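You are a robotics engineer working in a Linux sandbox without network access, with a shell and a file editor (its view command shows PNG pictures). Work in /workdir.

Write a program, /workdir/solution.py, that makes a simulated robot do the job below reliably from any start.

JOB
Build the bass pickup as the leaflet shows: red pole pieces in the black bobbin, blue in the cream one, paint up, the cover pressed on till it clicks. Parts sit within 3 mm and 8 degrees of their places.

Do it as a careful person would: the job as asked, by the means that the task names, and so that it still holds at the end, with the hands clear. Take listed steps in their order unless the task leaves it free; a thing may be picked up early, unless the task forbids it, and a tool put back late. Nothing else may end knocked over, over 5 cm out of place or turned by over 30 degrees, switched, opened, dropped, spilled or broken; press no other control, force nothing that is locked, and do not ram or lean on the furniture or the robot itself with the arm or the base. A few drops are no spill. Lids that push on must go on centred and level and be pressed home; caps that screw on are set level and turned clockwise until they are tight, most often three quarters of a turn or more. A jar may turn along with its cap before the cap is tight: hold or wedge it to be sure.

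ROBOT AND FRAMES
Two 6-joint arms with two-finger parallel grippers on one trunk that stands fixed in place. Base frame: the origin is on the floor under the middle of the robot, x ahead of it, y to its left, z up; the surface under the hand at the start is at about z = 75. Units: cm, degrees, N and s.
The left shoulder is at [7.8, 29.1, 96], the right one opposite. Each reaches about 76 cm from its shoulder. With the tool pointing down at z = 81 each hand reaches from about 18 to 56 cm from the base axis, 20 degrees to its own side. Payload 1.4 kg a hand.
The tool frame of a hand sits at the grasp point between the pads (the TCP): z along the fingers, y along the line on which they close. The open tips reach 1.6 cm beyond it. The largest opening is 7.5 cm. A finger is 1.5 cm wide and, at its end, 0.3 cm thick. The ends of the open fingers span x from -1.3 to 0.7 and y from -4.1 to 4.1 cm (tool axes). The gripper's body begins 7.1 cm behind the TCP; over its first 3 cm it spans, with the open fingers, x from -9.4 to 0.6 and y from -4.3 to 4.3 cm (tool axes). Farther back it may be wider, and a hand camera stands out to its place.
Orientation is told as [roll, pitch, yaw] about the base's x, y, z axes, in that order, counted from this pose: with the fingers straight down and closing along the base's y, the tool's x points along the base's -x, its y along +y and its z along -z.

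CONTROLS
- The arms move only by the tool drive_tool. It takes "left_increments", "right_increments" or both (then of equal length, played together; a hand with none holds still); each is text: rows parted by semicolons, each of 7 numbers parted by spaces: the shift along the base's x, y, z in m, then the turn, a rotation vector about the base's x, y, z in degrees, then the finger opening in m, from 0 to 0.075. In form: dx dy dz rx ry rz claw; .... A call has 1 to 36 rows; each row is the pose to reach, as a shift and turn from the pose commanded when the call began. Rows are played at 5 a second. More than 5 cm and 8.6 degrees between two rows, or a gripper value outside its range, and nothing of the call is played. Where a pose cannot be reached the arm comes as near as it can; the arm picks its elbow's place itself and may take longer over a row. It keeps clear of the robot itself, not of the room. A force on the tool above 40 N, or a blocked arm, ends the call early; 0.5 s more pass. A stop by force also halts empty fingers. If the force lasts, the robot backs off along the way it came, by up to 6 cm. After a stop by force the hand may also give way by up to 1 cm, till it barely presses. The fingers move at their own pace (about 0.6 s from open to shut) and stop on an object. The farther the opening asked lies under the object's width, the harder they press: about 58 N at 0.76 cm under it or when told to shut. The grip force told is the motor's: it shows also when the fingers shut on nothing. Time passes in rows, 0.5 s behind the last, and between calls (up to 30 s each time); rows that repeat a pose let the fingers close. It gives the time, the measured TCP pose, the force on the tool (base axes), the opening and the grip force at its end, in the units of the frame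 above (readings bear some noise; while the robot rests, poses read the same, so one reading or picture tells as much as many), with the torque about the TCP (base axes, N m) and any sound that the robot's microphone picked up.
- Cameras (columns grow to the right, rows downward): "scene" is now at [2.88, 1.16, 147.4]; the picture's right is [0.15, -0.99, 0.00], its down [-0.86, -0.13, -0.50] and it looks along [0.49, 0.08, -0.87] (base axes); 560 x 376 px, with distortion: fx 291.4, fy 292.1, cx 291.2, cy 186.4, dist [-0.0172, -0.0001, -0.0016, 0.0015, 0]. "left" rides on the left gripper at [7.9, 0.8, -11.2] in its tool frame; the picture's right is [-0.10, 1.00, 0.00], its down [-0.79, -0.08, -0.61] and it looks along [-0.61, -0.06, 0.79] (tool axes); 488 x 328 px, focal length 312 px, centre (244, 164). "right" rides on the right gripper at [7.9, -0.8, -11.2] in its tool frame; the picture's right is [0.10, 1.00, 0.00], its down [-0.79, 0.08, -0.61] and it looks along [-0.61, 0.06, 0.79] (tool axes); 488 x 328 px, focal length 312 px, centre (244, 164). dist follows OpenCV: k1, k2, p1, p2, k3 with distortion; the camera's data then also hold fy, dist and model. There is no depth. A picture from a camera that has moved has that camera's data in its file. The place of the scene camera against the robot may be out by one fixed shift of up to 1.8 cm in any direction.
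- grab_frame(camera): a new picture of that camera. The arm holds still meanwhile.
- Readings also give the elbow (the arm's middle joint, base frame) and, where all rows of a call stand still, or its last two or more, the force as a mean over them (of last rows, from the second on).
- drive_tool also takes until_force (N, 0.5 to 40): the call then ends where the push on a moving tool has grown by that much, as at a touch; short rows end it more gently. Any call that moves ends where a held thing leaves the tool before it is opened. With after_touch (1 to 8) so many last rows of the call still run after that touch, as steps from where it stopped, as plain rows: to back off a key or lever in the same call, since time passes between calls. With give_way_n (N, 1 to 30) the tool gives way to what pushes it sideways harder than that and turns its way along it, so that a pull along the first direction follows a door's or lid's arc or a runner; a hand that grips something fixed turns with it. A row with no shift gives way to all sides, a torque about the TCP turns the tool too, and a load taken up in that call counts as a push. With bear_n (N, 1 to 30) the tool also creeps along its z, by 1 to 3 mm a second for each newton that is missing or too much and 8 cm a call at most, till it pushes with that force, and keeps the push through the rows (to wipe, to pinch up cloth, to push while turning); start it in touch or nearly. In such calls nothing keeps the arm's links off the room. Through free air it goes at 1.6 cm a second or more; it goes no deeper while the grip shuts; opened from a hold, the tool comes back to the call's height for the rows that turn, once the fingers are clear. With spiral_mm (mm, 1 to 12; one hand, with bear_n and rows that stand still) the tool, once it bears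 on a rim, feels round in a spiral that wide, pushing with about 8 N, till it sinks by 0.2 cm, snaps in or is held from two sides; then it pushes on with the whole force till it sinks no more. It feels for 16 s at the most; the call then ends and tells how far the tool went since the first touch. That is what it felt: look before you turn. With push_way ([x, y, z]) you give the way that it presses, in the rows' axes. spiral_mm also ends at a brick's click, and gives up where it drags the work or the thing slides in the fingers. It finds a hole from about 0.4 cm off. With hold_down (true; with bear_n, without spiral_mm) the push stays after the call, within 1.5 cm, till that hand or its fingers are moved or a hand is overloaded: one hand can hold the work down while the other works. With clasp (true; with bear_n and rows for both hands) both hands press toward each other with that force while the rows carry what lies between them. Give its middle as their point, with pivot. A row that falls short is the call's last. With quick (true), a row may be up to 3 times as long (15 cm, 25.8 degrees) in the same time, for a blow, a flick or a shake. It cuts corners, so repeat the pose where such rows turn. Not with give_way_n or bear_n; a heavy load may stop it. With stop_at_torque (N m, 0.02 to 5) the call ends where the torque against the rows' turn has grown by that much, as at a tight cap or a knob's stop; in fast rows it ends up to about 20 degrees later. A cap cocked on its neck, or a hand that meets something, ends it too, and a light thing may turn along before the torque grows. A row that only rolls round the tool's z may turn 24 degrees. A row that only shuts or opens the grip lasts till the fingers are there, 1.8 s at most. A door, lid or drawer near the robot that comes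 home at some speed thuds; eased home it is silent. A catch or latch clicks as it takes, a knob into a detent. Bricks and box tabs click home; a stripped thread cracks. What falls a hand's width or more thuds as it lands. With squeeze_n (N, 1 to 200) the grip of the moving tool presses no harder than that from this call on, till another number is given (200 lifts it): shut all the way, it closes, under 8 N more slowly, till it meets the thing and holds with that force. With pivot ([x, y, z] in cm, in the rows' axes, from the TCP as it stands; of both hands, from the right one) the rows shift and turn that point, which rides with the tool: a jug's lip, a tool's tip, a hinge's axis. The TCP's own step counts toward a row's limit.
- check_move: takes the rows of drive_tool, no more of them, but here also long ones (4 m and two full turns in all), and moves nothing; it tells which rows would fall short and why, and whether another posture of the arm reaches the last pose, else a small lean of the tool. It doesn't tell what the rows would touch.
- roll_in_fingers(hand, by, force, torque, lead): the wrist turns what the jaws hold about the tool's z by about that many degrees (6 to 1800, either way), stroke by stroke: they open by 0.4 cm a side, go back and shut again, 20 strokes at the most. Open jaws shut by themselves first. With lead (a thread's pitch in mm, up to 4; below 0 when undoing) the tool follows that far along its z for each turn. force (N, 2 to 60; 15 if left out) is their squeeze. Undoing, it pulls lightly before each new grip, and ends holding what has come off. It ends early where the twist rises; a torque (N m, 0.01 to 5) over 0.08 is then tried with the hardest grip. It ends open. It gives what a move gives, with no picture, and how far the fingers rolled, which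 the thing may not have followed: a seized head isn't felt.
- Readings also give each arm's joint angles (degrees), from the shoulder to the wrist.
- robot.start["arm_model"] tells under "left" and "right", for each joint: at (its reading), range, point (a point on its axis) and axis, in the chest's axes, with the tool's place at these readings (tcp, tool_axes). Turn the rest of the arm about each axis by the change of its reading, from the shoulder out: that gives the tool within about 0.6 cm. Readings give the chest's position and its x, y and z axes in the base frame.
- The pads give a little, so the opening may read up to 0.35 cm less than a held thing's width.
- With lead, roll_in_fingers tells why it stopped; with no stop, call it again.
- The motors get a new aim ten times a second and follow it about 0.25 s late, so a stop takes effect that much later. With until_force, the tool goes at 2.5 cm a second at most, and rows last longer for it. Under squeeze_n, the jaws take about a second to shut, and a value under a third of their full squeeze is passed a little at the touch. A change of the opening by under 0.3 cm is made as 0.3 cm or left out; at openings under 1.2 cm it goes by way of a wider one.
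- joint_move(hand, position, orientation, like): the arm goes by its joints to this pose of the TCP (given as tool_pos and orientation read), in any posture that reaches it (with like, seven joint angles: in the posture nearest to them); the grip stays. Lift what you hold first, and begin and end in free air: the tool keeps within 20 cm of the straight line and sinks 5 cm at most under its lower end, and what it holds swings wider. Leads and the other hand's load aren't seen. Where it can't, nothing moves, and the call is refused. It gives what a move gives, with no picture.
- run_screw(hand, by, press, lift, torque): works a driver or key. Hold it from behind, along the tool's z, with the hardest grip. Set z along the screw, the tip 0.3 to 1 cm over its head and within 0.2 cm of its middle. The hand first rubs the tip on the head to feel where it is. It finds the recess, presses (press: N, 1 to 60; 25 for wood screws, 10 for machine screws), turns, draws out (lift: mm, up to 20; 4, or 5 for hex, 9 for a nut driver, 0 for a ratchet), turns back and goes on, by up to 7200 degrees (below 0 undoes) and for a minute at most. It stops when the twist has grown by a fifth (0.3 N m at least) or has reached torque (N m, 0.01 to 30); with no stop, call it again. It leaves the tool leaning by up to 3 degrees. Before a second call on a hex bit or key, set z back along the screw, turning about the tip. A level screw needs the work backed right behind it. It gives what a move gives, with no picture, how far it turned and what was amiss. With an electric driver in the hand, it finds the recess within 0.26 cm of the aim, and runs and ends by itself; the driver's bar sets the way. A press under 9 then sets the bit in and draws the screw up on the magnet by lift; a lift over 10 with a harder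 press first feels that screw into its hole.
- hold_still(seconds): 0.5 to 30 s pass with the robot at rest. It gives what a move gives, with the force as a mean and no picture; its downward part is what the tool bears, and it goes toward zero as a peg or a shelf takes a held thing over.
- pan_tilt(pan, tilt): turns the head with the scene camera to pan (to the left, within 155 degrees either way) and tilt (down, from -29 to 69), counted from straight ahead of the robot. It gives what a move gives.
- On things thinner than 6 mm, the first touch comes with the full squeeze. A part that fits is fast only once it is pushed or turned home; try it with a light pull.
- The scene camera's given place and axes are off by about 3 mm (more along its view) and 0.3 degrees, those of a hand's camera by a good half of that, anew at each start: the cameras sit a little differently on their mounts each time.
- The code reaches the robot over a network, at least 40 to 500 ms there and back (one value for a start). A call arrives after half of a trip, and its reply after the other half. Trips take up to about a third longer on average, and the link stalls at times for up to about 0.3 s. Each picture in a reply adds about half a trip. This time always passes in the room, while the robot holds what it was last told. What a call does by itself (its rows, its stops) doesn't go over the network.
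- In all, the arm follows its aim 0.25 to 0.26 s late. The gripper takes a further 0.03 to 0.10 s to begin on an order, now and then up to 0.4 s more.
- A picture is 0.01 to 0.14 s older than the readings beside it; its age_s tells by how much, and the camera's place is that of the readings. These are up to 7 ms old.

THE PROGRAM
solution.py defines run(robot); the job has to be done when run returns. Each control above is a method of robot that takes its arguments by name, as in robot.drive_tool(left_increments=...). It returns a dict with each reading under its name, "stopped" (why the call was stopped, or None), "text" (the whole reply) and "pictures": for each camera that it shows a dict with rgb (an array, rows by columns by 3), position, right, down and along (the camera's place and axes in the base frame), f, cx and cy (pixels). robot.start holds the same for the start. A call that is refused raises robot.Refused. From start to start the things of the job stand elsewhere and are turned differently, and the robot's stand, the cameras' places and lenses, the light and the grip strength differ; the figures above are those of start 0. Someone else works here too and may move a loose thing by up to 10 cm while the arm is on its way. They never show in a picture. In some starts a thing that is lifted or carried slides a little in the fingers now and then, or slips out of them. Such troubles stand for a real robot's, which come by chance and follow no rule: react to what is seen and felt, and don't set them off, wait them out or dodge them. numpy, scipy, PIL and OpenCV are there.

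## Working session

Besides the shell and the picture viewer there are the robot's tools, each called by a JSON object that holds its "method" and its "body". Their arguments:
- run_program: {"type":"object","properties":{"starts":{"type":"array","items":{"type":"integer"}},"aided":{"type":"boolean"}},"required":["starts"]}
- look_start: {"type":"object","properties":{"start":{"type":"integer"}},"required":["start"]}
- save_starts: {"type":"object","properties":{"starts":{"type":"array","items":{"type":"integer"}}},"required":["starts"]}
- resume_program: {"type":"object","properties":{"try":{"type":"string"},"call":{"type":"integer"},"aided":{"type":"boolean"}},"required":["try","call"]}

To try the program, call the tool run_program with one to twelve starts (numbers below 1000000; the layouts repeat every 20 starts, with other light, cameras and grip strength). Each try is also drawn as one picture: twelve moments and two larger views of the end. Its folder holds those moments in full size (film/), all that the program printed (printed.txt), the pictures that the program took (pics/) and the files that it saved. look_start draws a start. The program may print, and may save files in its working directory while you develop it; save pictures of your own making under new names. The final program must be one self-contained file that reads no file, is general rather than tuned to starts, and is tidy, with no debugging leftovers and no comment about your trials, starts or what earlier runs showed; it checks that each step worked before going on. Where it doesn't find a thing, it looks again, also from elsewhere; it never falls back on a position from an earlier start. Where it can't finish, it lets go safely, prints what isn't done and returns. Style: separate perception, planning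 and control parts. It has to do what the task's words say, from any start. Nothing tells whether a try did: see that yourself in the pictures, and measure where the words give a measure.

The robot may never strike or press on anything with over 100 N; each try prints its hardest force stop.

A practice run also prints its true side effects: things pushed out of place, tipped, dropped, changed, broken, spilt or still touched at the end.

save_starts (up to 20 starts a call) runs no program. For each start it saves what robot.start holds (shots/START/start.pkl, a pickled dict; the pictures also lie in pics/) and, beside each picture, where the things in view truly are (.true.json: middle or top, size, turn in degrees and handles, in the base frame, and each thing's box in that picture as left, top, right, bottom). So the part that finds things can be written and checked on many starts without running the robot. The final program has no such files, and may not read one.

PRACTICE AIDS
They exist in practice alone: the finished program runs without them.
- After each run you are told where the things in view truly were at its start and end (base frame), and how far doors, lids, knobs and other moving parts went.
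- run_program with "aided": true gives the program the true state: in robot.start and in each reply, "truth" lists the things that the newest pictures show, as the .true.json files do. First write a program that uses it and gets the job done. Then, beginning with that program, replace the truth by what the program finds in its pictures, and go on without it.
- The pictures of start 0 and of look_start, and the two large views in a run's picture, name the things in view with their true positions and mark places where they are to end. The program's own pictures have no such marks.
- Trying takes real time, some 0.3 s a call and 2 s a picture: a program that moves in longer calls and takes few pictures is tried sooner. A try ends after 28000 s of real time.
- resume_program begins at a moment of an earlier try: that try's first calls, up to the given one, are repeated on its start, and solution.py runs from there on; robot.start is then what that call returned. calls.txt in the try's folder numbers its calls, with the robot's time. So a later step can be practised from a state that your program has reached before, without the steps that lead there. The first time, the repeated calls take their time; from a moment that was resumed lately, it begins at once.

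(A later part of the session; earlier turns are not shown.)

```bash
cd /workdir && cat src/g_planning.py src/h_control.py
```

```text
# ======================================================================================
# Planning: grips, places and ways
# ======================================================================================

@dataclass
class Handling:
    """How a kind of part is gripped and brought into its place (cm)."""
    opening: float  # of the fingers on the way to the part
    release: float  # of the fingers when they let go of it
    depth: float    # of the finger tips below its top
    rim: float      # above its place, where it lands if it is off
    push: float     # below the rim, to try whether it goes in
    capture: float  # how far off it may be and still go in


HANDLING = {"pole": Handling(2.3, 1.55, 0.8, BOBBIN_HIGH, 0.7, 0.045),
            "bobbin": Handling(3.6, 2.8, 0.7, PIN_TOP - SEAT, 0.55, 0.1),
            "cover": Handling(6.6, 6.0, 0.9, BOBBIN_HIGH, 0.6, 0.08)}
SQUEEZE = 20
PITCH_RANGE = (-46, 41)
STANDS_UP_TO = 12


def slots():
    """The parts in their places, in the order of the leaflet."""
    rows = (("black", "red", PIN_X), ("cream", "blue", -PIN_X))
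    return ([Part("bobbin", shade, Pose(None, (x, 0, SEAT + BOBBIN_HIGH))) for shade, _, x in rows]
            + [Part("pole", paint, Pose(None, (x, y * np.sign(x), SEAT + POLE_LONG)))
               for _, paint, x in rows for y in BORE_Y]
            + [Part("cover", "black", Pose(None, (0, 0, SEAT + COVER_HIGH)))])


def tip_at(point, axes):
    """The hand's pose that has the middle of its finger tips at a point."""
    return Pose(axes, point - axes @ TIP)


def lowest_tip_at(point, yaw, pitch):
    """The hand's pose that has the lowest corner of its finger tips at the height of a point."""
    return tip_at(point + 0.53 * abs(np.sin(np.radians(pitch))) * EZ, tool_axes(yaw, pitch))


def upward(pose):
    """The way up along the fingers' faces."""
    return unit(EZ - pose.R[2, 1] * pose.R[:, 1])


def comfort(hand, poses):
    """Least distance (degrees) of the joints from their limits at these poses; -1 if out of reach."""
    least, q = 90.0, None
    for pose in poses:
        q = hand.joints_for(pose, q)
        if q is None:
            return -1.0
        least = min(least, hand.chain.margin(q), np.degrees(q[2] - Chain.STRAIGHT_ELBOW) - 10)
    return least


def viewpoint(hand, point, distance, axes):
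    """The hand's pose that shows a point in the picture's middle column, clear of the fingers."""
    return Pose(axes, point - axes @ hand.model.mount(distance * unit([0, -0.3, 1])))


def bearing(hand, point):
    """The yaw at which the arm reaches straight out to a point."""
    reach = np.asarray(point) - hand.calibration.board.inv(hand.chain.points[0])
    return np.degrees(np.arctan2(reach[1], reach[0]))


def cheapest(options, extra_cost):
    """The option (cost, ...) whose cost plus extra cost is least, with that sum as its cost; or None."""
    best = None
    for option in sorted(options, key=lambda o: o[0]):
        if best and option[0] >= best[0]:
            break
        total = option[0] + extra_cost(*option[1:])
        if total < (best[0] if best else np.inf):
            best = (total, *option[1:])
    return best


class Planner:
    """Chooses among poses of the hands. A `grasp` is the pose of a part in the hand's frame."""

    SPOTS = [np.array([x, y, 0.0]) for x in (-2, 1, 4, 7, -8.5) for y in np.arange(-22.5, 23, 2.5)]

    def __init__(self, scene, hands):
        self.scene, self.hands = scene, hands
        self.random = np.random.default_rng(0)
        self.whim = 0.0

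    def vary(self, options):
        """After failures the costs are shaken, so that the same choice isn't made over and over."""
        return [(option[0] + self.whim * self.random.random(), *option[1:]) for option in options]

    def strain(self, hand, pose, opening, part, rise=3.5):
        """The cost of working at a pose; infinite if the hand doesn't fit there or can't reach it."""
        up = upward(pose)
        gap = self.scene.clearance([pose.shifted(up * h) for h in (0, 0.7, 1.5, 3)], opening, [part])
        ease = comfort(hand, [pose, pose.shifted(up * rise)]) if gap > 0.04 else -1
        return np.inf if ease < 4 else 0.6 * max(0, 25 - ease) + 30 * max(0, 0.4 - gap)

    def grips(self, hand, part):
        """Poses of the hand around a part, as (cost, hand, pose, opening)."""
        handling, ahead = HANDLING[part.kind], bearing(hand, part.middle)
        if part.kind != "pole":
            poses = self.block_grips(part, handling)
        elif abs(part.tilt - 90) > 70:
            point = part.middle + (POLE_LONG / 2 - handling.depth) * EZ
            poses = [(0.3 * abs(pitch) + 0.04 * abs(yaw), lowest_tip_at(point, ahead + yaw, pitch))
                     for yaw in range(-105, 106, 15) for pitch in (0, -10, -20, -30, 12)]
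        else:
            heading = np.degrees(np.arctan2(part.pose.R[1, 2], part.pose.R[0, 2]))
            poses = [(8 * abs(along - 0.7), lowest_tip_at(part.pose((0, 0, -along)) - 0.39 * EZ, yaw, pitch))
                     for yaw in (heading, heading + 180) for pitch in range(-43, 39, 3) for along in (0.45, 0.7, 1.0)]
        cost = 0.15 * abs(ahead)
        return [(cost + more + narrow, hand, pose, opening) for more, pose in poses
                for narrow, opening in ((0, handling.opening), (6, handling.release + 0.15))]

    @staticmethod
    def block_grips(part, handling):
        """Grips across a bobbin or cover. If it is tilted sideways the hand may stay more upright."""
        roll = np.degrees(np.arcsin(part.pose.R[2, 0]))
        slope = np.degrees(np.arcsin(part.pose.R[2, 1]))
        for back in (0, 14, 26, 38)[:1 + int(abs(roll) + 4) // 13]:
            frame = part.pose @ Pose(about(EY, np.sign(roll) * back), (0, 0, -0.6 * (back > 0)))
            for along, yaw, pitch, less in itertools.product((0, 1.5, -1.5, 3, -3), (90, -90),
                                                             (0, -10, -20, -30, 12, 24), (0, 0.2)):
                point = np.array([0, along, less - (handling.depth if back == 0 else 0.3)])
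                yield (3 * abs(along) + 0.3 * abs(pitch) + 0.1 * abs(pitch - slope * np.sign(yaw)) + 2 * back
                       + 25 * less, frame @ lowest_tip_at(point, yaw, pitch))

    def release_height(self, pose, slot, part):
        """How far above its place a part has to be let go to keep the fingers clear."""
        handling = HANDLING[slot.kind]
        for height in np.arange(0.1, handling.rim - 0.5, 0.1):
            if self.scene.clearance([pose.shifted(EZ * height)], handling.release, [part]) > 0.12:
                return height
        return None

    def insertion(self, hand, part, grasp, slot):
        """The best way to put a gripped part in its place: (cost, the part's pose there), or None."""
        handling, ahead = HANDLING[slot.kind], bearing(hand, slot.pose.p)
        if angle_between(grasp.R[:, 2], -EZ) > 36 or abs(grasp.R[1, 2]) > 0.14:
            return None
        if slot.kind == "pole":
            upright = turn_onto(TOOL_DOWN @ grasp.R[:, 2], EZ) @ TOOL_DOWN @ grasp.R
            options = [(0.04 * abs(yaw), Pose(about(EZ, ahead + yaw) @ upright, slot.pose.p))
                       for yaw in range(-90, 91, 15)]
        else:
            options = [(0.0, Pose(about(EZ, yaw), slot.pose.p)) for yaw in (0, 180)]

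        def strain(goal):
            pose = (goal @ grasp.inv).shifted(EZ * (handling.rim - 0.55))
            return 2 * self.strain(hand, pose, handling.release, part, 3.0)
        return cheapest(self.vary(options), strain)

    def direct(self, part, slot):
        """A grip with which the part can go straight to its place: (cost, hand, pose, opening), or None."""
        known = {}

        def strain(hand, pose, opening):
            grasp = pose.inv @ part.pose
            key = (hand.side, *np.round(grasp.R[:, 2], 2), *np.round(grasp.p, 1))
            if key not in known:
                known[key] = self.insertion(hand, part, grasp, slot)
            return known[key][0] + self.strain(hand, pose, opening, part) if known[key] else np.inf
        return cheapest(self.vary([g for hand in self.hands for g in self.grips(hand, part)]), strain)

    @staticmethod
    def standing_pitch(grasp):
        """The pitch of the hand at which a gripped part is upright."""
        return np.degrees(np.arctan2(grasp.R[0, 2], -grasp.R[2, 2]))

    def left_tilt(self, grasp):
        """How far from upright a gripped part stays when the hand pitches as far as it can."""
        pitch = self.standing_pitch(grasp)
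        return abs(pitch - np.clip(pitch, *PITCH_RANGE))

    def raising(self, part):
        """A grip with which a lying pole piece can be stood up, or None."""
        options = [(cost + 3 * self.left_tilt(pose.inv @ part.pose), hand, pose, opening)
                   for h in self.hands for cost, hand, pose, opening in self.grips(h, part)
                   if self.left_tilt(pose.inv @ part.pose) < STANDS_UP_TO - 1]
        return cheapest(self.vary(options), lambda hand, pose, opening: self.strain(hand, pose, opening, part, 2.5))

    def any_grip(self, part):
        options = [(cost + 0.2 * angle_between(pose.R[:, 2], -EZ), hand, pose, opening)
                   for h in self.hands for cost, hand, pose, opening in self.grips(h, part)]
        if part.kind == "pole" and part.tilt > 160:
            options = [option for option in options if angle_between(option[2].R[:, 2], -EZ) > 15]
        return cheapest(self.vary(options), lambda hand, pose, opening: self.strain(hand, pose, opening, part, 2.5))

    def set_down(self, hand, part, grasp):
        """Where to put a gripped part on the board for a new grip: upright if the hand can turn it
        that far, else lying so that it can be stood up from there. Gives the part's pose, or None."""
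        wanted = self.standing_pitch(grasp)
        stands = part.kind != "pole" or self.left_tilt(grasp) < STANDS_UP_TO
        if not stands:
            wanted -= 90 * np.sign(wanted)
        pitch = np.clip(wanted, *PITCH_RANGE)
        pitches = [p for p in (pitch, pitch - 3 * np.sign(pitch), pitch - 6 * np.sign(pitch))
                   if abs(p - wanted) < (STANDS_UP_TO + 1 if stands else 58)]
        others = [solid for solid in self.scene.solids([part]) if solid not in SUPPORTS[:2]]
        options = []
        for spot in self.SPOTS:
            room = min(solid.distance(spot + 0.3 * EZ) for solid in others)
            ahead = bearing(hand, spot)
            if room > part.half[0] + 0.9:
                cost = 4 * max(0, 4 - room) + 0.25 * np.linalg.norm(spot - part.middle) + 0.2 * np.linalg.norm(spot)
                options += [(cost + 2 * abs(p - wanted) + (0 if stands else 0.2 * abs(abs(yaw) - 80)), spot,
                             tool_axes(ahead + yaw, p) @ grasp.R) for yaw in range(-105, 106, 15) for p in pitches]

        def placed(spot, R):
            if part.kind != "pole":
                R = turn_onto(R[:, 2], EZ) @ R if abs(grasp.R[1, 2]) < 0.14 else R
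            moved = part.at(Pose(R, spot + R[:, 2] * part.half[2]))
            return moved.at(moved.pose.shifted(-EZ * moved.solid().surface()[:, 2].min()))

        def strain(spot, R):
            moved = placed(spot, R)
            points = moved.solid().surface()
            if (np.abs(points[:, :2]) > np.subtract(BOARD_HALF, 0.5)).any() or min(
                    solid.distance(points).min() for solid in others) < 0.8:
                return np.inf
            cost = self.strain(hand, moved.pose @ grasp.inv, HANDLING[part.kind].opening, part, 2.5)
            if cost < np.inf and not stands:
                lying = placed(spot, turn_onto(R[:, 2], R[:, 2] * [1, 1, 0]) @ R)
                real, part.pose = part.pose, lying.pose
                cost += 0 if self.raising(part) else 25
                part.pose = real
            return cost
        best = cheapest(self.vary(options), strain)
        return best and placed(*best[1:]).pose

    def route(self, hand, goal, opening):
        """Poses that take the hand to a goal through free air, rising first as far as needed."""
        start, board = hand.pose, hand.calibration.board.inv
        but, carried = ([hand.load], hand.load.at(hand.grasp).solid().surface()) if hand.load else ([], None)
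        for straight, rise in itertools.product((True, False), (0, 1, 2, 3, 4.5, 6, 8, 11, 16, 22)):
            height = min(start(TIP)[2], goal(TIP)[2]) + rise
            first, last = (pose.shifted(upward(pose) * max(0, height - pose(TIP)[2])) for pose in (start, goal))
            if comfort(hand, [first]) < -0.5 or comfort(hand, [last]) < 0:
                continue
            q_first, q_last = hand.joints_for(first), hand.joints_for(last)
            shares = np.linspace(0, 1, 31)
            poses = [board @ hand.model.hand(q_first + (q_last - q_first) * s) for s in shares]
            if straight:
                poses = [tip_at(first(TIP) + (last(TIP) - first(TIP)) * s, pose.R) for s, pose in zip(shares, poses)]
            if self.scene.clearance(poses, opening, but, carried) > 1.3 and comfort(hand, poses[2:]) > 0:
                return poses
        return None
# ======================================================================================
# Control: one hand
# ======================================================================================

class Trouble(Exception):
    """A step could not be done as planned."""


def blend(a, b, share):
    return a.nudged(a.twist_to(b) * share)


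def paced(poses, step):
    """Rows along a chain of poses, about `step` cm or 2.5 * step degrees apart, that begin and end gently."""
    twists = np.array([a.twist_to(b) for a, b in zip(poses, poses[1:])])
    lengths = np.maximum(np.linalg.norm(twists[:, :3], axis=1) / step,
                         np.degrees(np.linalg.norm(twists[:, 3:], axis=1)) / min(2.5 * step, 6))
    marks = np.r_[0, np.cumsum(lengths + 1e-6)]
    share = np.linspace(0, 1, int(marks[-1]) + 2)[1:]
    places = np.interp((share + share * share * (3 - 2 * share)) / 2 * marks[-1], marks, np.arange(len(poses)))
    return [poses[k].nudged(twists[k] * (place - k))
            for place in places for k in [min(int(place), len(twists) - 1)]]


class Hand:
    """An arm with its gripper and camera. Poses are true poses in the board's frame, apart from
    commands, which are in the robot's own terms."""

    FULL_OPENING = 7.5
    TRAIL = np.array([0, 0, -0.2, 0, 0, 0])
    WIGGLE = np.radians([1.2, 0, 0, 0, 1.5, 1.5])

    def __init__(self, robot, side, calibration):
        self.robot, self.side, self.calibration = robot, side, calibration
        self.model = calibration.arms[side]
        self.chain = self.model.chain
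        self.q = self.chain.q0
        self.opening = self.FULL_OPENING
        self.correction, self.trim = np.zeros(6), self.TRAIL
        self.load = self.grasp = self.first_grasp = None
        self.parked = self.calibrated = False
        self.read(robot.start)
        self.command = self.measured

    def read(self, reply):
        self.reply = reply
        axes = Rotation.from_euler("xyz", reply[f"{self.side}_orientation"], degrees=True)
        self.measured = Pose(axes.as_matrix() @ TOOL_DOWN, reply[f"{self.side}_tool_pos"])
        self.width = reply[f"{self.side}_grip_width"]
        self.update_joints(self.measured)

    def update_joints(self, tool):
        read = np.radians(self.reply[f"{self.side}_joint angles"])[Chain.MOVING]
        q = self.chain.solve(tool, read)
        self.q = read if q is None else q

    @property
    def pose(self):
        """Where the hand is, going by the readings and the last picture."""
        return (self.calibration.board.inv @ self.model.hand(self.q)).nudged(self.correction)

    @property
    def lag(self):
        """How far the hand stays above its command."""
        return self.measured.p[2] - self.command.p[2]

    def locate(self, camera):
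        self.correction = np.zeros(6)
        self.correction = self.pose.twist_to(camera @ self.model.camera_on_hand().inv)

    def joints_for(self, goal, seed=None):
        return self.model.readings_for(self.calibration.board @ goal, seed)

    def commands_for(self, goals):
        commands, q = [], self.q
        for goal in goals:
            q = self.joints_for(goal, q)
            if q is None or self.chain.margin(q) < -1:
                raise Trouble(f"the {self.side} hand can't reach there")
            commands.append(self.chain.pose(q))
        return commands

    def play(self, commands, openings=None, **options):
        """Plays commands as rows; raises Trouble if they are cut short."""
        openings = np.broadcast_to(self.opening if openings is None else openings, len(commands))
        self.parked = False
        for first in range(0, len(commands), 36):
            rows = []
            for command, width in zip(commands[first:first + 36], openings[first:]):
                twist = self.command.twist_to(command)
                rows.append(" ".join(f"{v:.6f}" for v in (*twist[:3] / 100, *np.degrees(twist[3:]), width / 100)))
            try:
                self.read(self.robot.drive_tool(**{f"{self.side}_increments": ";".join(rows)}, **options))
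            except self.robot.Refused as refusal:
                raise Trouble(f"a move was refused: {refusal}")
            self.command, self.opening = command, width
            if "commanded pose is now" in self.reply["text"]:
                self.command = self.measured
            if self.reply["stopped"]:
                raise Trouble(f"the {self.side} hand was stopped: {self.reply['stopped']}")

    def sweep(self, q_goal):
        """Takes the joints evenly to q_goal."""
        q_now = self.chain.solve(self.command, self.q)
        q_now = self.q if q_now is None else q_now
        poses = [self.chain.pose(q_now + (q_goal - q_now) * s) for s in np.linspace(0, 1, 21)]
        self.play(paced([self.command] + poses[1:], 3.2) + poses[-1:])

    def rows_along(self, route, goal):
        """Rows that rise to a route, follow it and come down on a goal."""
        *route, goal = self.commands_for(route + [goal])
        rows = paced([self.command, route[0]], 1.0)
        return len(rows), rows + paced(route, 3.0) + paced([route[-1], goal], 1.2)

    def shift(self, shift, step=0.7):
        self.play(paced([self.command, self.command.shifted(self.calibration.board.R @ shift)], step))

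    def descend(self, aim, lift, beyond=0.0):
        """Rises to `lift` above a pose, shakes the upright joints to one side of their friction,
        and comes down on the pose, so that it lands alike each time; then goes on by `beyond`."""
        up, goal = upward(aim), aim.nudged(self.trim)
        heights = np.r_[lift, np.arange(0.7, lift - 0.2, 0.45)[::-1], 0.4, 0.2, 0.05, 0.05]
        heights = np.r_[heights, -np.linspace(0, beyond, 5)[1:], -beyond] if beyond else np.r_[heights[:-2], 0, 0]
        top, *down = self.commands_for([goal.shifted(up * h) for h in heights])
        rows = [self.command.shifted(up * max(0, (top.p - self.command.p) @ up))]
        aside = self.chain.pose(self.chain.solve(top, self.q) + self.WIGGLE)
        self.play(paced([self.command] + rows, 0.8) + rows + paced(rows + [aside], 2.5) + [aside, top, top] + down)

    def learn(self, aim, gain=1.0):
        """Corrects later descents by how far the hand is from its aim."""
        self.trim = self.trim + gain * self.pose.twist_to(aim)

    def grip(self, opening, rows=3):
        self.play([self.command] * rows, opening, squeeze_n=SQUEEZE)

    def snap(self):
        """A new picture with the fingers masked out, placed by the readings."""
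        picture = Picture(self.robot.grab_frame(camera=self.side)["pictures"][self.side])
        self.update_joints(picture.camera @ self.model.read_mount.inv)
        picture.camera = self.pose @ self.model.camera_on_hand()
        return picture.without(self.model.fingers(self.width))
```

```bash
cd /workdir && cat src/i_workshop.py src/j_assembly.py dev/f1.py dev/build.sh dev/rec.py
```

```text
# ======================================================================================
# Control: getting about and looking
# ======================================================================================

class Workshop:
    """Both hands and what they know of the table."""

    def __init__(self, robot):
        self.robot = robot
        self.calibration = Calibration(robot.start)
        self.hands = [Hand(robot, side, self.calibration) for side in SIDES]
        self.scene = Scene()
        self.planner = Planner(self.scene, self.hands)
        self.volume = Volume()
        self.board_found = False

    @staticmethod
    def outward(hand):
        return 1 if hand.side == "left" else -1

    def go_high(self, hand, position, pitch=0.0):
        """Moves high above the table to a place given in the robot's own terms, if it can."""
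        x, y, z = position
        q = hand.chain.solve(Pose(tool_axes(0, pitch), (x, y * self.outward(hand), z)))
        if q is not None and hand.chain.margin(q) > 1:
            hand.sweep(q)

    def park(self, hand):
        if hand.parked:
            return
        if hand.calibrated:
            self.travel(hand, self.calibration.board.inv @ Pose(tool_axes(), (22, 42 * self.outward(hand), 100)))
        else:
            self.go_high(hand, (22, 42, 100))
        hand.parked = True

    def travel(self, hand, goal, opening=None):
        """Takes the hand to a pose through free air, with the other hand out of the way."""
        if self.board_found and goal.p[2] < 22:
            self.park(self.hands[hand is self.hands[0]])
        opening = hand.opening if opening is None else opening
        route = self.planner.route(hand, goal, max(opening, hand.opening, hand.width))
        if route is None:
            raise Trouble(f"no free way for the {hand.side} hand")
        rising, rows = hand.rows_along(route, goal)
        hand.correction, hand.trim = np.zeros(6), hand.TRAIL
        hand.play(rows, [hand.opening] * rising + [opening] * (len(rows) - rising))

    def look(self, hand, learn=True):
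        """A new picture, placed by the board's edges in it. What the hand holds is measured anew."""
        picture = hand.snap()
        if hand.load:
            self.measure_grasp(hand, picture)
        fit = self.calibration.observe(hand.side, picture.hiding([p.solid() for p in self.scene.parts], 3),
                                       hand.q, learn)
        self.place_camera(hand, picture, fit.camera)
        return picture

    @staticmethod
    def place_camera(hand, picture, camera):
        picture.camera = camera
        hand.locate(camera)
        if hand.load:
            hand.load.pose = hand.pose @ hand.grasp

    @staticmethod
    def measure_grasp(hand, picture):
        """Finds the held part in the fingers, also if it has slid."""
        frame = picture.camera @ hand.model.camera_on_hand().inv
        held = hand.load.at(frame @ hand.first_grasp)
        steady = follow(held, picture, (0.1, 0.04, 0.05, 1.5, 2.5, 1.5), frame)
        slid = follow(held, picture, (0.3, 0.1, 0.35, 5, 10, 2), frame)
        fit = slid if slid.score > steady.score + 4 + 0.05 * slid.shown else steady
        say('grasp', 'SLID' * (fit is slid), tw(fit.x), fit.matched, fit.shown, round(getattr(fit, 'paint', 0), 2), round(steady.score), round(slid.score), hand.width)
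        if hand.width < 2 * hand.load.half[0] - 0.4 or not fit.seen:
            raise Trouble(f"the {hand.load} isn't in the fingers as it should be")
        hand.load.pose, hand.grasp = fit.pose, frame.inv @ fit.pose
        if fit is slid:
            hand.first_grasp = hand.grasp

    def find_board(self, hand):
        """Looks for a rack from high up, and begins the arm's calibration on it."""
        places = [((x, y, 98), pitch) for y in (18, 11, 24) for x, pitch in ((28, 4), (21, 8), (35, 0))]
        if self.board_found:
            x, y, _ = self.calibration.board(RACK_AT[SIDES.index(hand.side)] + (0,))
            places.insert(0, ((x - 2, abs(y), 98), 0))
        for number, (position, pitch) in enumerate(places):
            self.go_high(hand, position, pitch)
            picture = Picture(self.robot.grab_frame(camera=hand.side)["pictures"][hand.side])
            hand.update_joints(picture.camera @ hand.model.read_mount.inv)
            if number == 0:
                hand.model.measure_mount([Picture(self.robot.start["pictures"][hand.side]), picture], hand.width)
            picture = picture.without(hand.model.fingers(hand.width))
            fits = [self.calibration.match(hand.side, picture, hand.q, guess)
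                    for guess in self.calibration.guesses(hand.side, picture, hand.q)]
            fit = max(fits, key=lambda f: f.matched - 0.4 * f.shown, default=None)
            if fit and fit.share > 0.7 and fit.matched > 90:
                self.calibration.update(hand.side, fit.x, fit.information)
                self.board_found = hand.calibrated = True
                return
        raise Trouble(f"the {hand.side} camera doesn't find the work board")

    def views(self, hand, shots):
        """Pictures of points, each from about a distance, yaw and pitch, as far as the hand can go there."""
        turns = sorted(itertools.product((0, 15, -15, 30, -30, 50, -50), (0, -8, 8, -16, 16, -26)),
                       key=lambda t: abs(t[0]) / 2.5 + abs(t[1]))
        pictures = []
        for point, distance, yaw, pitch in shots:
            for more_yaw, more_pitch in turns:
                pose = viewpoint(hand, point, distance, tool_axes(yaw + more_yaw, pitch + more_pitch))
                if (comfort(hand, [pose]) > 5 and self.scene.clearance([pose], hand.FULL_OPENING) > 2.0
                        and self.planner.route(hand, pose, hand.FULL_OPENING)):
                    self.travel(hand, pose, hand.FULL_OPENING)
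                    pictures.append(self.look(hand))
                    break
        return pictures

    def survey(self, hand):
        """Pictures of this hand's half of the table, from which the arm is calibrated as well."""
        side = self.outward(hand)
        shots = [(-9, 12, 31, 0, 8), (-9, 27, 31, 0, 8), (0, 27, 31, 0, 2), (9, 25, 31, 0, -4), (9, 9, 31, -15, -4),
                 (0, 9, 31, -15, 2), (0, 2, 26, -85, 0), (-2, 17, 27, -60, -12), (-1, 20, 28, 65, 0)]
        return self.views(hand, [(np.array([x, y * side, 0]), distance, yaw * side, pitch)
                                 for x, y, distance, yaw, pitch in shots])

    def close_views(self, point, hand=None):
        hand = hand or min(self.hands, key=lambda h: np.linalg.norm(self.calibration.board(point) - h.chain.points[0]))
        ahead = bearing(hand, point)
        return self.views(hand, [(point, 22, ahead + yaw, pitch) for yaw, pitch in ((-75, 8), (0, 12), (75, 8))])

    def take_stock(self, wanted):
        """Surveys the table and finds the wanted parts on it anew."""
        pictures = []
        for hand in self.hands:
            if not hand.calibrated:
                self.park(self.hands[hand is self.hands[0]])
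                self.find_board(hand)
            pictures += self.survey(hand)
        self.scene.parts[:] = [part for part in self.scene.parts if part.fitted]
        for slot in sorted(wanted, key=lambda s: -s.half[0]):
            part = self.find(slot, pictures)
            for _ in range(2):
                if part and part.sureness < 0.6 and slot.kind != "pole":
                    pictures += self.close_views(part.middle)
                    part = self.find(slot, pictures)
            if part and part.sureness > 0.4:
                self.scene.parts.append(part)
                say('found', str(part), part.middle, round(part.tilt), float(part.sureness))

    def find(self, like, pictures):
        if like.kind == "pole":
            return find_pole(like.colour, pictures, self.scene, self.volume)
        return find_block(like.kind, pictures, self.scene, self.volume)

    def inspect(self, part, hand=None):
        """Measures from close by how a loose part lies."""
        pictures = self.close_views(part.middle, hand)
        self.scene.parts.remove(part)
        found = self.find(part, pictures)
        self.scene.parts.append(part)
        if not found or found.colour != part.colour or found.sureness < 0.45:
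            raise Trouble(f"the {part} isn't where it was")
        say('inspected', str(part), found.middle, found.middle - part.middle, round(found.tilt), found.pose.R[:, 2], float(found.sureness))
        part.pose, part.sureness = found.pose, 1.0
# ======================================================================================
# Control: handling the parts
# ======================================================================================

class Aimer:
    """Chooses where to try next for a hole whose measured place may be a little off."""

    SCATTER = 0.05

    def __init__(self, capture, random):
        self.capture = capture
        self.places = random.normal(size=(400, 2)) * np.repeat([0.04, 0.12], 200)[:, None]
        self.weights = np.ones(len(self.places))
        self.offset = np.zeros(2)

    def missed(self, offset):
        self.weights *= 1 - 0.85 * np.exp(-0.5 * ((self.places - offset) ** 2).sum(1) / self.capture ** 2)
        apart = ((self.places[:, None] - self.places) ** 2).sum(2)
        self.offset = self.places[(np.exp(-0.5 * apart / (self.capture ** 2 + self.SCATTER ** 2)) @ self.weights).argmax()]


class Assembler(Workshop):
    """Takes parts, sets them down and puts them in their places."""

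    def track(self, part, picture):
        """Brings a loose part's pose up to date from one picture."""
        nearer = [other.solid() for other in self.scene.parts if other is not part and (
            np.linalg.norm(other.middle - picture.camera.p) < np.linalg.norm(part.middle - picture.camera.p))]
        tilted = part.tilt > 3
        spread = pole_spread(part, 0.25) if part.kind == "pole" else (0.25, 0.25, 0.05 * tilted, tilted, tilted, 2)
        fit = follow(part, picture.hiding(nearer), spread)
        say('track', tw(fit.x), fit.matched, fit.shown, round(getattr(fit, 'paint', 0), 2))
        if not fit.seen:
            raise Trouble(f"the {part} isn't where it was")
        part.pose = fit.pose

    def pick(self, part, hand, pose, opening):
        """Grips a loose part with the hand at a pose, and lifts it."""
        grip, up = part.pose.inv @ pose, upward(pose)
        lift = next((h for h in (1.2, 1.6, 2.0, 2.5, 3.0) if self.scene.clearance([pose.shifted(up * h)], opening) > 0.7
                     and (pose(TIP) + up * h)[2] > part.solid().outline()[:, 2].max() + 0.5), 3.0)
        self.travel(hand, pose.shifted(up * (lift + 1)), opening)
        aim = pose.shifted(up * lift)
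        hand.descend(aim, 1.0)
        self.track(part, self.look(hand))
        hand.learn(aim)
        for _ in range(5):
            aim = part.pose @ grip
            hand.descend(aim, lift)
            self.track(part, self.look(hand))
            error = hand.pose(TIP) - (part.pose @ grip)(TIP)
            say('pick error', error * 10, 'lag', hand.lag * 10)
            if np.hypot(*error[:2]) < 0.18 and abs(error[2]) < 0.12:
                break
            hand.learn(aim, 0.8)
        else:
            raise Trouble(f"the {hand.side} hand doesn't get to the {part}")
        grasp = hand.pose.inv @ part.pose
        hand.grip(0, rows=6)
        hand.load, hand.grasp = part, self.squared(part, grasp, hand.width)
        hand.first_grasp = hand.grasp
        self.look(hand, learn=False)
        hand.first_grasp = hand.grasp
        hand.shift(up * 2.0, 0.5)
        self.look(hand, learn=False)

    @staticmethod
    def squared(part, grasp, width):
        """The pose in the hand that the closing fingers push a part into."""
        held = part.at(grasp)
        axis = grasp.R[:, 2 if part.kind == "pole" else 1]
        R = turn_onto(axis, axis * [1, 0, 1]) @ grasp.R
        if part.kind != "pole" and width < 2 * part.half[0] + 0.04:
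            R = turn_onto(R[:, 0], EY * np.sign(R[1, 0])) @ R
        return Pose(R, held.middle * [1, 0, 1] + R[:, 2] * part.half[2])

    def let_go(self, hand, opening):
        hand.grip(opening, rows=4)
        hand.load = None
        hand.shift(upward(hand.pose) * 3.0, 0.6)

    def set_down(self, hand):
        """Puts the held part on a free spot of the board, to be gripped anew."""
        part = hand.load
        goal = self.planner.set_down(hand, part, hand.grasp)
        if goal is None:
            raise Trouble(f"no room to set the {part} down")
        aim = goal @ hand.grasp.inv
        say('set down', goal.p, round(part.at(goal).tilt), 'pitch', self.planner.standing_pitch(hand.grasp))
        self.travel(hand, aim.shifted(EZ * 2.0))
        hand.descend(aim.shifted(EZ * 0.6), 1.4)
        self.look(hand, learn=False)
        hand.learn(aim.shifted(EZ * 0.6))
        height = part.at(aim @ hand.grasp).solid().surface()[:, 2].min()
        hand.descend(aim.shifted(-EZ * (height + 0.1)), 1.8)
        self.look(hand, learn=False)
        say('down', part.solid().surface()[:, 2].min(), round(part.tilt), hand.lag)
        self.let_go(hand, HANDLING[part.kind].opening)
        part.sureness = 0.0

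    def sight(self, hand, slot):
        """Measures the held part against what surrounds its place."""
        picture = self.look(hand, learn=False)
        base = self.bobbin_under(slot)
        if base:
            edges = BOBBIN_EDGES[BOBBIN_EDGES.drop >= 0]
            edges = edges[base.pose(edges.points)[:, 0] * np.sign(base.pose.p[0]) > 0.1]
            covering = [p.solid() for p in self.scene.parts if p.kind != "bobbin"]
        else:
            base, edges, covering = Part("cover", "", Pose()), PLATE_EDGES, [p.solid() for p in self.scene.parts]
        measured = base.at(base.pose)
        fit = fit_part(measured, [picture.hiding(covering)], (0.1, 0.1, 0.03, 0.2, 0.2, 0.7), edges=edges)
        say('ref', tw(fit.x), fit.matched, fit.shown)
        self.place_camera(hand, picture, base.pose @ measured.pose.inv @ picture.camera)
        return picture

    def bobbin_under(self, slot):
        return next((p for p in self.scene.parts if slot.kind == "pole" and p.kind == "bobbin" and p.fitted
                     and abs(p.pose.p[0] - slot.pose.p[0]) < 1), None)

    def insert(self, hand, slot):
        """Tries the held part on its place until it goes in, and lets it go there. Gives whether it did."""
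        part, handling = hand.load, HANDLING[slot.kind]
        choice = self.planner.insertion(hand, part, hand.grasp, slot)
        if choice is None:
            return False
        goal, aimer = choice[1], Aimer(handling.capture, self.planner.random)

        def aim_at(height):
            return goal.shifted(np.r_[aimer.offset, height]) @ hand.grasp.inv

        self.travel(hand, aim_at(handling.rim + 2.4))
        for height in (1.0, 0.3):
            aim = aim_at(handling.rim + height)
            hand.descend(aim, 1.9 - height if height < 1 else 1.4)
            self.sight(hand, slot)
            say('trial', tw(goal.twist_to(part.pose)), 'lag', hand.lag * 10)
            hand.learn(aim)
        free_lag = hand.lag
        for _ in range(16):
            aim = aim_at(handling.rim)
            hand.descend(aim, 1.7, handling.push)
            picture = self.sight(hand, slot)
            sunk = slot.foot[2] + handling.rim - part.solid().outline()[:, 2].max() + 2 * part.half[2]
            say('PECK', (part.foot - slot.foot) * 10, 'sunk', sunk * 10, 'lag', (hand.lag - free_lag) * 10, tw(goal.twist_to(part.pose))[3:], 'aim', aimer.offset * 10)
            if sunk > 0.4 * handling.push and hand.lag - free_lag < 0.4 * handling.push and self.lower(hand, slot, goal):
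                return True
            if part.kind == "pole":
                self.rest_on(hand, picture, slot.foot[2] + handling.rim)
            aimed = part.at(aim @ hand.grasp)
            yaw = part.pose.twist_to(aimed.pose)[5] * (part.kind != "pole")
            hand.trim = hand.trim + 0.65 * np.r_[(aimed.foot - part.foot)[:2], 0, 0, 0, yaw]
            aimer.missed((part.foot - slot.foot)[:2])
            say('   ray', (part.foot - slot.foot)[:2] * 10)
        return False

    @staticmethod
    def rest_on(hand, picture, height):
        """Corrects the grasp of a pole piece whose foot is known to stand at a height."""
        part = hand.load
        part.pose = part.pose.shifted(picture.on_level(picture.project(part.foot), height) - part.foot)
        hand.grasp = hand.first_grasp = hand.pose.inv @ part.pose

    def lower(self, hand, slot, goal):
        """Takes a part that has entered its place down as far as the fingers allow, and lets it go."""
        part, handling = hand.load, HANDLING[slot.kind]
        height = self.planner.release_height(goal @ hand.grasp.inv, slot, part) or handling.rim - 0.55
        way = part.pose.p[2] - goal.p[2] - height
        if way > 0.1:
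            hand.shift(-EZ * way, 0.2)
            self.sight(hand, slot)
        say('lowered', height, tw(goal.twist_to(part.pose)), hand.lag * 10)
        if part.pose.p[2] - goal.p[2] > min(height + 0.35, handling.rim - 0.3):
            return False
        self.let_go(hand, handling.release)
        part.pose = goal
        return True

    def height_in_place(self, hand, part, slot):
        """How far above its place a part sits that was let go there."""
        picture = self.look(hand)
        others = [p.solid() for p in self.scene.parts if p is not part and p.kind == "pole" and part.kind == "pole"
                  and np.linalg.norm(p.middle - picture.camera.p) < np.linalg.norm(part.middle - picture.camera.p)]
        fit = follow(part, picture.hiding(others), (0.05, 0.05, 0.4, 2, 1, 1))
        say('in place', tw(fit.x), fit.matched, fit.shown, round(getattr(fit, 'paint', 0), 2))
        if not fit.seen:
            raise Trouble(f"the {part} isn't in its place")
        return part.at(fit.pose).solid().outline()[:, 2].max() - slot.pose.p[2]

    def fit(self, slot):
        """Brings a part into its place, by way of new grips where one isn't enough."""
        for _ in range(6):
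            loose = [p for p in self.scene.parts if not p.fitted and str(p) == str(slot)]
            if not loose:
                raise Trouble(f"no {slot} is to be seen")
            part = min(loose, key=lambda p: (p.sureness > 0, p.tilt > 3, np.linalg.norm(p.middle)))
            if part.sureness < 0.5 or (part.tilt > 3 and part.sureness < 1):
                self.inspect(part)
            plan = direct = self.planner.direct(part, slot)
            if plan is None and part.kind == "pole":
                plan = self.planner.raising(part)
            plan = plan or self.planner.any_grip(part)
            if plan is None:
                raise Trouble(f"the {part} can't be gripped")
            _, hand, pose, opening = plan
            say('PLAN', str(part), bool(direct), hand.side, plan[0], 'yaw', np.degrees(np.arctan2(-pose.R[1, 0], -pose.R[0, 0])), 'pitch', np.degrees(np.arcsin(pose.R[2, 0])), 'roll', np.degrees(np.arcsin(pose.R[2, 1])), opening)
            self.pick(part, hand, pose, opening)
            if self.insert(hand, slot):
                if self.height_in_place(hand, part, slot) > 0.3:
                    say('HIGH')
                part.fitted = True
                return
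            self.set_down(hand)
        raise Trouble(f"the {slot} doesn't go in")
def experiment(robot):
    A=Assembler(robot);todo=slots()
    for h in A.hands: A.park(h)
    A.take_stock(todo)
    for s in todo: A.fit(s)
    note(A.scene)
#!/bin/bash
# build.sh [extra files]: development build with recorder
cd /workdir; cat src/*.py dev/rec.py "$@" > solution.py; python3 -m py_compile solution.py
import pickle,time as _time,traceback as _tb
np.set_printoptions(suppress=True,linewidth=170,precision=2)
LOG=[];QUIET=[0];NOTES=[]
def _pack(r):
    r=dict(r);r['pictures']={c:dict(p,rgb=cv2.imencode('.png',np.ascontiguousarray(p['rgb']))[1]) for c,p in (r.get('pictures') or {}).items()};return r
def _unpack(r):
    r=dict(r);r['pictures']={c:dict(p,rgb=cv2.imdecode(p['rgb'],1)) for c,p in r['pictures'].items()};return r
class Rec:
    def __init__(s,robot):
        s._r=robot;s.start=robot.start;s.Refused=robot.Refused;s.truth={};s.old=[]
        if globals().get('RESUME'):
            st,old,_=pickle.load(open(f'/workdir/runs/{RESUME[0]}/log.pkl','rb'));s.start=_unpack(st);s.old=old[:RESUME[1]]
        s._note(s.start);QUIET[0]=len(s.old)
    def _note(s,r):
        for t in r.get('truth') or []: s.truth[(t['name'],tuple(np.round(t['centre'])))]=t
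    def __getattr__(s,n):
        f=getattr(s._r,n)
        def g(**k):
            if len(LOG)<len(s.old):
                m,kk,r=s.old[len(LOG)];LOG.append((m,kk,r))
                assert m==n,('diverged',len(LOG),m,n)
                for key in k:
                    if key.endswith('increments'):
                        a,b=[np.array(t.split(';')[-1].split(),float) for t in (k[key],kk[key])]
                        if np.abs(a-b)[:3].max()>2e-4: print('replay differs at',len(LOG),a-b)
                r=_unpack(r);s._note(r);return r
            try: r=f(**k)
            except s.Refused as e: LOG.append((n,k,('refused',str(e))));raise
            LOG.append((n,k,_pack(r)));s._note(r);return r
        return g
def extra(r): return [l for l in r['text'].split('\n') if not l.startswith(('time','left_','right_','chest','left joints','right joints'))]
def _plain(o):
    if isinstance(o,Calibration): return dict(state=o.state.copy(),cov=o.covariance.copy(),mounts={k:a.mount.p.copy() for k,a in o.arms.items()})
    if isinstance(o,Scene): return [(p.kind,p.colour,p.pose.R.copy(),p.pose.p.copy(),p.fitted) for p in o.parts]
    if isinstance(o,Pose): return (o.R.copy(),o.p.copy())
    return o
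def note(*a): NOTES.append((len(LOG),[_plain(o) for o in a]))
def say(*a):
    if len(LOG)>=QUIET[0]: print('[%d]'%len(LOG),*[np.round(x,2) if isinstance(x,(np.ndarray,float)) else x for x in a])
_run=globals().get('run')
def run(robot):
    R=Rec(robot)
    try: globals().get('experiment',_run)(R)
    except Exception: _tb.print_exc(file=__import__('sys').stdout)
    finally:
        with open('log.pkl','wb') as f: pickle.dump((_pack(R.start),LOG,NOTES),f)
def tw(t): return np.round(np.r_[t[:3]*10,np.degrees(t[3:])],1)
```

```bash
cd /workdir && mkdir -p bak && cp -r src bak/src_c4a && dev/build.sh dev/f1.py && cat dev/core.py dev/replay.py dev/surv.py tmp/pics.py tmp/p1.py
```

```text
import glob,pickle,sys,time
import numpy as np,cv2
_src=''.join(open(f).read() for f in sorted(glob.glob('/workdir/src/*.py')))
open('/workdir/tmp/_all.py','w').write(_src)
exec(compile(_src,'/workdir/tmp/_all.py','exec'))
np.set_printoptions(suppress=True,linewidth=170,precision=3)
def load(run,start=''): return pickle.load(open(sorted(glob.glob(f'/workdir/runs/{run}*{start}/log.pkl'))[0],'rb'))
def draw(pic,sets,z=3,gam=1.):
    im=(255*(np.clip(pic.rgb[:,:,::-1],0,255)/255)**gam).astype(np.uint8)
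    im=cv2.resize(im,None,fx=z,fy=z,interpolation=cv2.INTER_CUBIC)
    for pts,col in sets:
        for u in pts: cv2.circle(im,tuple(np.round(np.clip((u+.5)*z-.5,-1e4,1e4)).astype(int)),1 if z>1.5 else 0,col,-1)
    return im[::-1,::-1].copy()
def tile(ims,cols,out='/workdir/tmp/a.png'):
    h=max(i.shape[0] for i in ims);w=max(i.shape[1] for i in ims)
    ims=[cv2.copyMakeBorder(i,0,h-i.shape[0],0,w-i.shape[1],0) for i in ims]
    while len(ims)%cols: ims.append(np.zeros_like(ims[0]))
    cv2.imwrite(out,np.vstack([np.hstack(ims[k:k+cols]) for k in range(0,len(ims),cols)]))
def _unpack(r):
    if isinstance(r,tuple): return r
    r=dict(r);r['pictures']={c:dict(p,rgb=cv2.imdecode(p['rgb'],1)) for c,p in r['pictures'].items()};return r
def rload(run,start=''):
    st,LOG,NOTES=pickle.load(open(sorted(glob.glob(f'/workdir/runs/{run}*{start}/log.pkl'))[0],'rb'));return _unpack(st),LOG,NOTES
class End(Exception): pass
class Replay:
    class Refused(Exception): pass
    def __init__(s,run,start='',stop=None): s.start,s.LOG,s.NOTES=rload(run,start);s.i=0;s.stop=stop or len(s.LOG)
    def __getattr__(s,n):
        def g(**k):
            if s.i>=s.stop: raise End()
            m,kk,r=s.LOG[s.i];s.i+=1
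            if m!=n: raise End(f'diverged at {s.i}: {n} vs {m}')
            if isinstance(r,tuple): raise s.Refused(r[1])
            return _unpack(r)
        return g
# offline replay of a run's own solution.py (or current build) with hooks
import sys,glob,pickle,re,numpy as np,cv2
sys.path.insert(0,'/workdir/dev')
from core import draw,tile
def replay(run,stop=None,hook=None,code=None,quiet=False):
    d=sorted(glob.glob(f'/workdir/runs/{run}*'))[0];run=d.split('/')[-1]
    n=len(pickle.load(open(d+'/log.pkl','rb'))[1]);stop=stop or n
    src=open(code or d+'/solution.py').read();G={'__name__':'sol'}
    open('/workdir/tmp/_replay.py','w').write(src);exec(compile(src,'/workdir/tmp/_replay.py','exec'),G);G['RESUME']=(run,stop)
    class End(BaseException): pass
    class Dummy:
        start=None
        class Refused(Exception): pass
        def __getattr__(s,n):
            def g(**k): raise End()
            return g
    if hook: hook(G)
    R=G['Rec'](Dummy())
    if not quiet: G['QUIET'][0]=0
    try: G.get('experiment',G['_run'])(R)
    except End: pass
    return G
# cached survey data: pictures with cameras, truth in board frame
import sys; sys.path.insert(0,'/workdir/dev')
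import core
from core import *
from core import _unpack
import os,json
RUNS=[d.split('/')[-1] for d in sorted(glob.glob('/workdir/runs/01[56]_start*'))]
def truth_of(run):
    st,LOG,N=pickle.load(open(f'/workdir/runs/{run}/log.pkl','rb'))
    T=N[-1][1][1];b=np.array([t['centre'] for t in T if t['name']=='pickup baseplate'][0]);b[2]=76
    return [(t['name'],np.array(t['centre'])-b,t) for t in T if t['name'] in('pole piece','wound bobbin','pickup cover')]
def survey(run):
    f=f'/workdir/tmp/sv_{run}.pkl'
    if not os.path.exists(f):
        st,LOG,_=rload(run);C=Calibration(st);out=[];found=set();measured=set()
        for m,k,r in LOG:
            if m!='grab_frame': continue
            side=k['camera'];arm=C.arms[side];p=Picture(_unpack(r)['pictures'][side]);q=arm.chain.solve(p.camera@arm.read_mount.inv)
            if side not in measured: arm.measure_mount([Picture(st['pictures'][side]),p],7.5);measured.add(side)
            p=p.without(arm.fingers(7.5))
            if side not in found:
                fit=max([C.match(side,p,q,g) for g in C.guesses(side,p,q)],key=lambda f:f.matched-.4*f.shown,default=None)
                if fit and fit.share>.7 and fit.matched>90: C.update(side,fit.x,fit.information);found.add(side)
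                continue
            p.camera=C.observe(side,p,q).camera
            out.append((side,p.rgb.astype(np.uint8),p.camera.R,p.camera.p,p.clear,p.focal,p.centre))
        pickle.dump(out,open(f,'wb'))
    pics=[]
    for side,rgb,R,p,clear,f,c in pickle.load(open(f,'rb')):
        P=Picture(dict(rgb=rgb,f=f,cx=c[0]+.5,cy=c[1]+.5,right=R[:,0],down=R[:,1],along=R[:,2],position=p));P.clear=clear;P.side=side;pics.append(P)
    return pics
if __name__=='__main__':
    for r in RUNS: t=time.time();print(r,len(survey(r)),len(truth_of(r)),round(time.time()-t,1))
    print(truth_of(RUNS[1])[:2])
import sys; sys.path.insert(0,'/workdir/dev')
from core import *
# pics.py run cols zoom w h gamma idx...   (call numbers; a-b ranges), crop around the tips
run=sys.argv[1];cols=int(sys.argv[2]);z=float(sys.argv[3]);w,h=int(sys.argv[4]),int(sys.argv[5]);gam=float(sys.argv[6])
st,LOG,N=rload(run);ims=[]
for a in sys.argv[7:]:
    r=[int(x) for x in a.split('-')]
    for i in range(r[0],min(r[-1],len(LOG))+1):
        if LOG[i-1][0]!='grab_frame': continue
        im=cv2.imdecode(list(LOG[i-1][2]['pictures'].values())[0]['rgb'],1)[::-1,::-1,::-1].copy()
        if w<488: im=cv2.getRectSubPix(im,(w,h),(243.5,min(215,327.5-h/2)))
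        im=cv2.resize((255*(im/255.)**gam).astype(np.uint8),None,fx=z,fy=z,interpolation=cv2.INTER_CUBIC if z>1 else cv2.INTER_AREA)
        cv2.putText(im,str(i),(3,14),0,0.5,(0,255,255),1);ims.append(im)
tile(ims,cols);print(len(ims))
# offline planning check on the surveyed layouts
import sys; sys.path.insert(0,'/workdir/dev')
from surv import *
say=lambda *a:None
def desc(plan):
    if not plan: return '-'
    c,h,pose,op=plan;return '%s%.0f(y%.0f p%.0f r%.0f)'%(h.side[0],c,np.degrees(np.arctan2(-pose.R[1,0],-pose.R[0,0])),np.degrees(np.arcsin(pose.R[2,0])),np.degrees(np.arcsin(pose.R[2,1])))
V=Volume()
for r in RUNS:
    if sys.argv[1:] and r[9:] not in sys.argv[1:]: continue
    R=Replay(r);A=Assembler(R);T=R.NOTES[-1][1][1];A.calibration.state[24:26]=[t['centre'][:2] for t in T if t['name']=='pickup baseplate'][0]
    f=f'/workdir/tmp/parts_{r}.pkl'
    if not os.path.exists(f):
        P=survey(r)
        for s in sorted(slots(),key=lambda s:-s.half[0]): A.scene.parts.append(A.find(s,P))
        pickle.dump([(p.kind,p.colour,p.pose.R,p.pose.p) for p in A.scene.parts],open(f,'wb'))
    A.scene.parts[:]=[Part(k,c,Pose(R_,p)) for k,c,R_,p in pickle.load(open(f,'rb'))]
    o=[];t0=time.time()
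    for s in slots():
        part=min([p for p in A.scene.parts if not p.fitted and str(p)==str(s)],key=lambda p:(p.tilt>3,np.linalg.norm(p.middle)));d=''
        for it in range(3):
            plan=A.planner.direct(part,s)
            if plan: d+=desc(plan) if it or plan[0]>30 else plan[1].side[0]+'%.0f'%plan[0];break
            plan=(A.planner.raising(part) if part.kind=='pole' else None) or A.planner.any_grip(part);d+=desc(plan)+'>'
            if not plan: break
            g=A.planner.set_down(plan[1],part,plan[2].inv@part.pose)
            if not g: d+='noroom';break
            part.pose=g;d+='[%.0f,%.0f t%.0f]'%(*part.middle[:2],part.tilt)
            if part.tilt<45: part.pose=Pose(turn_onto(g.R[:,2],EZ)@g.R,np.r_[g.p[:2],2*part.half[2]])
        o.append(d);part.pose=s.pose;part.fitted=True
    print(r[9:],'%.0fs'%(time.time()-t0),' '.join(o))
```

{"method": "look_start", "body": {"start": 10}}

```text
time: 0.0
left_tool_pos: [31.48, 11.41, 97.28]
left_orientation: [-0.3, -0.4, -0.6]
left_wrist_force: [-0.2, 0.6, -0.5]
left_torque: [-0.03, -0.03, -0.02]
left_grip_width: 7.49
left_finger_force: 0.1
left_joint angles: [31.9, 17.1, 0.0, 86.4, 76.0, 89.9, 31.3]
left_elbow: [14.3, 24.81, 121.19]
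right_tool_pos: [29.55, -15.64, 102.84]
right_orientation: [0.5, -0.3, 0.4]
right_wrist_force: [-0.4, -0.4, 0.2]
right_torque: [0.06, -0.03, 0.01]
right_grip_width: 7.49
right_finger_force: 0.1
right_joint angles: [27.1, 9.8, 0.0, 82.7, 87.0, 89.7, 26.7]
right_elbow: [11.81, -27.01, 121.99]
chest position: [-0.0, 0.01, 96.01]
chest axes: [[1.0, -0.0004, 0.0], [0.0004, 1.0, 0.0], [0.0, 0.0, 1.0]]
pictures: runs/017_start10/pics/000_scene.png, runs/017_start10/pics/000_right.png, runs/017_start10/pics/000_left.png
```

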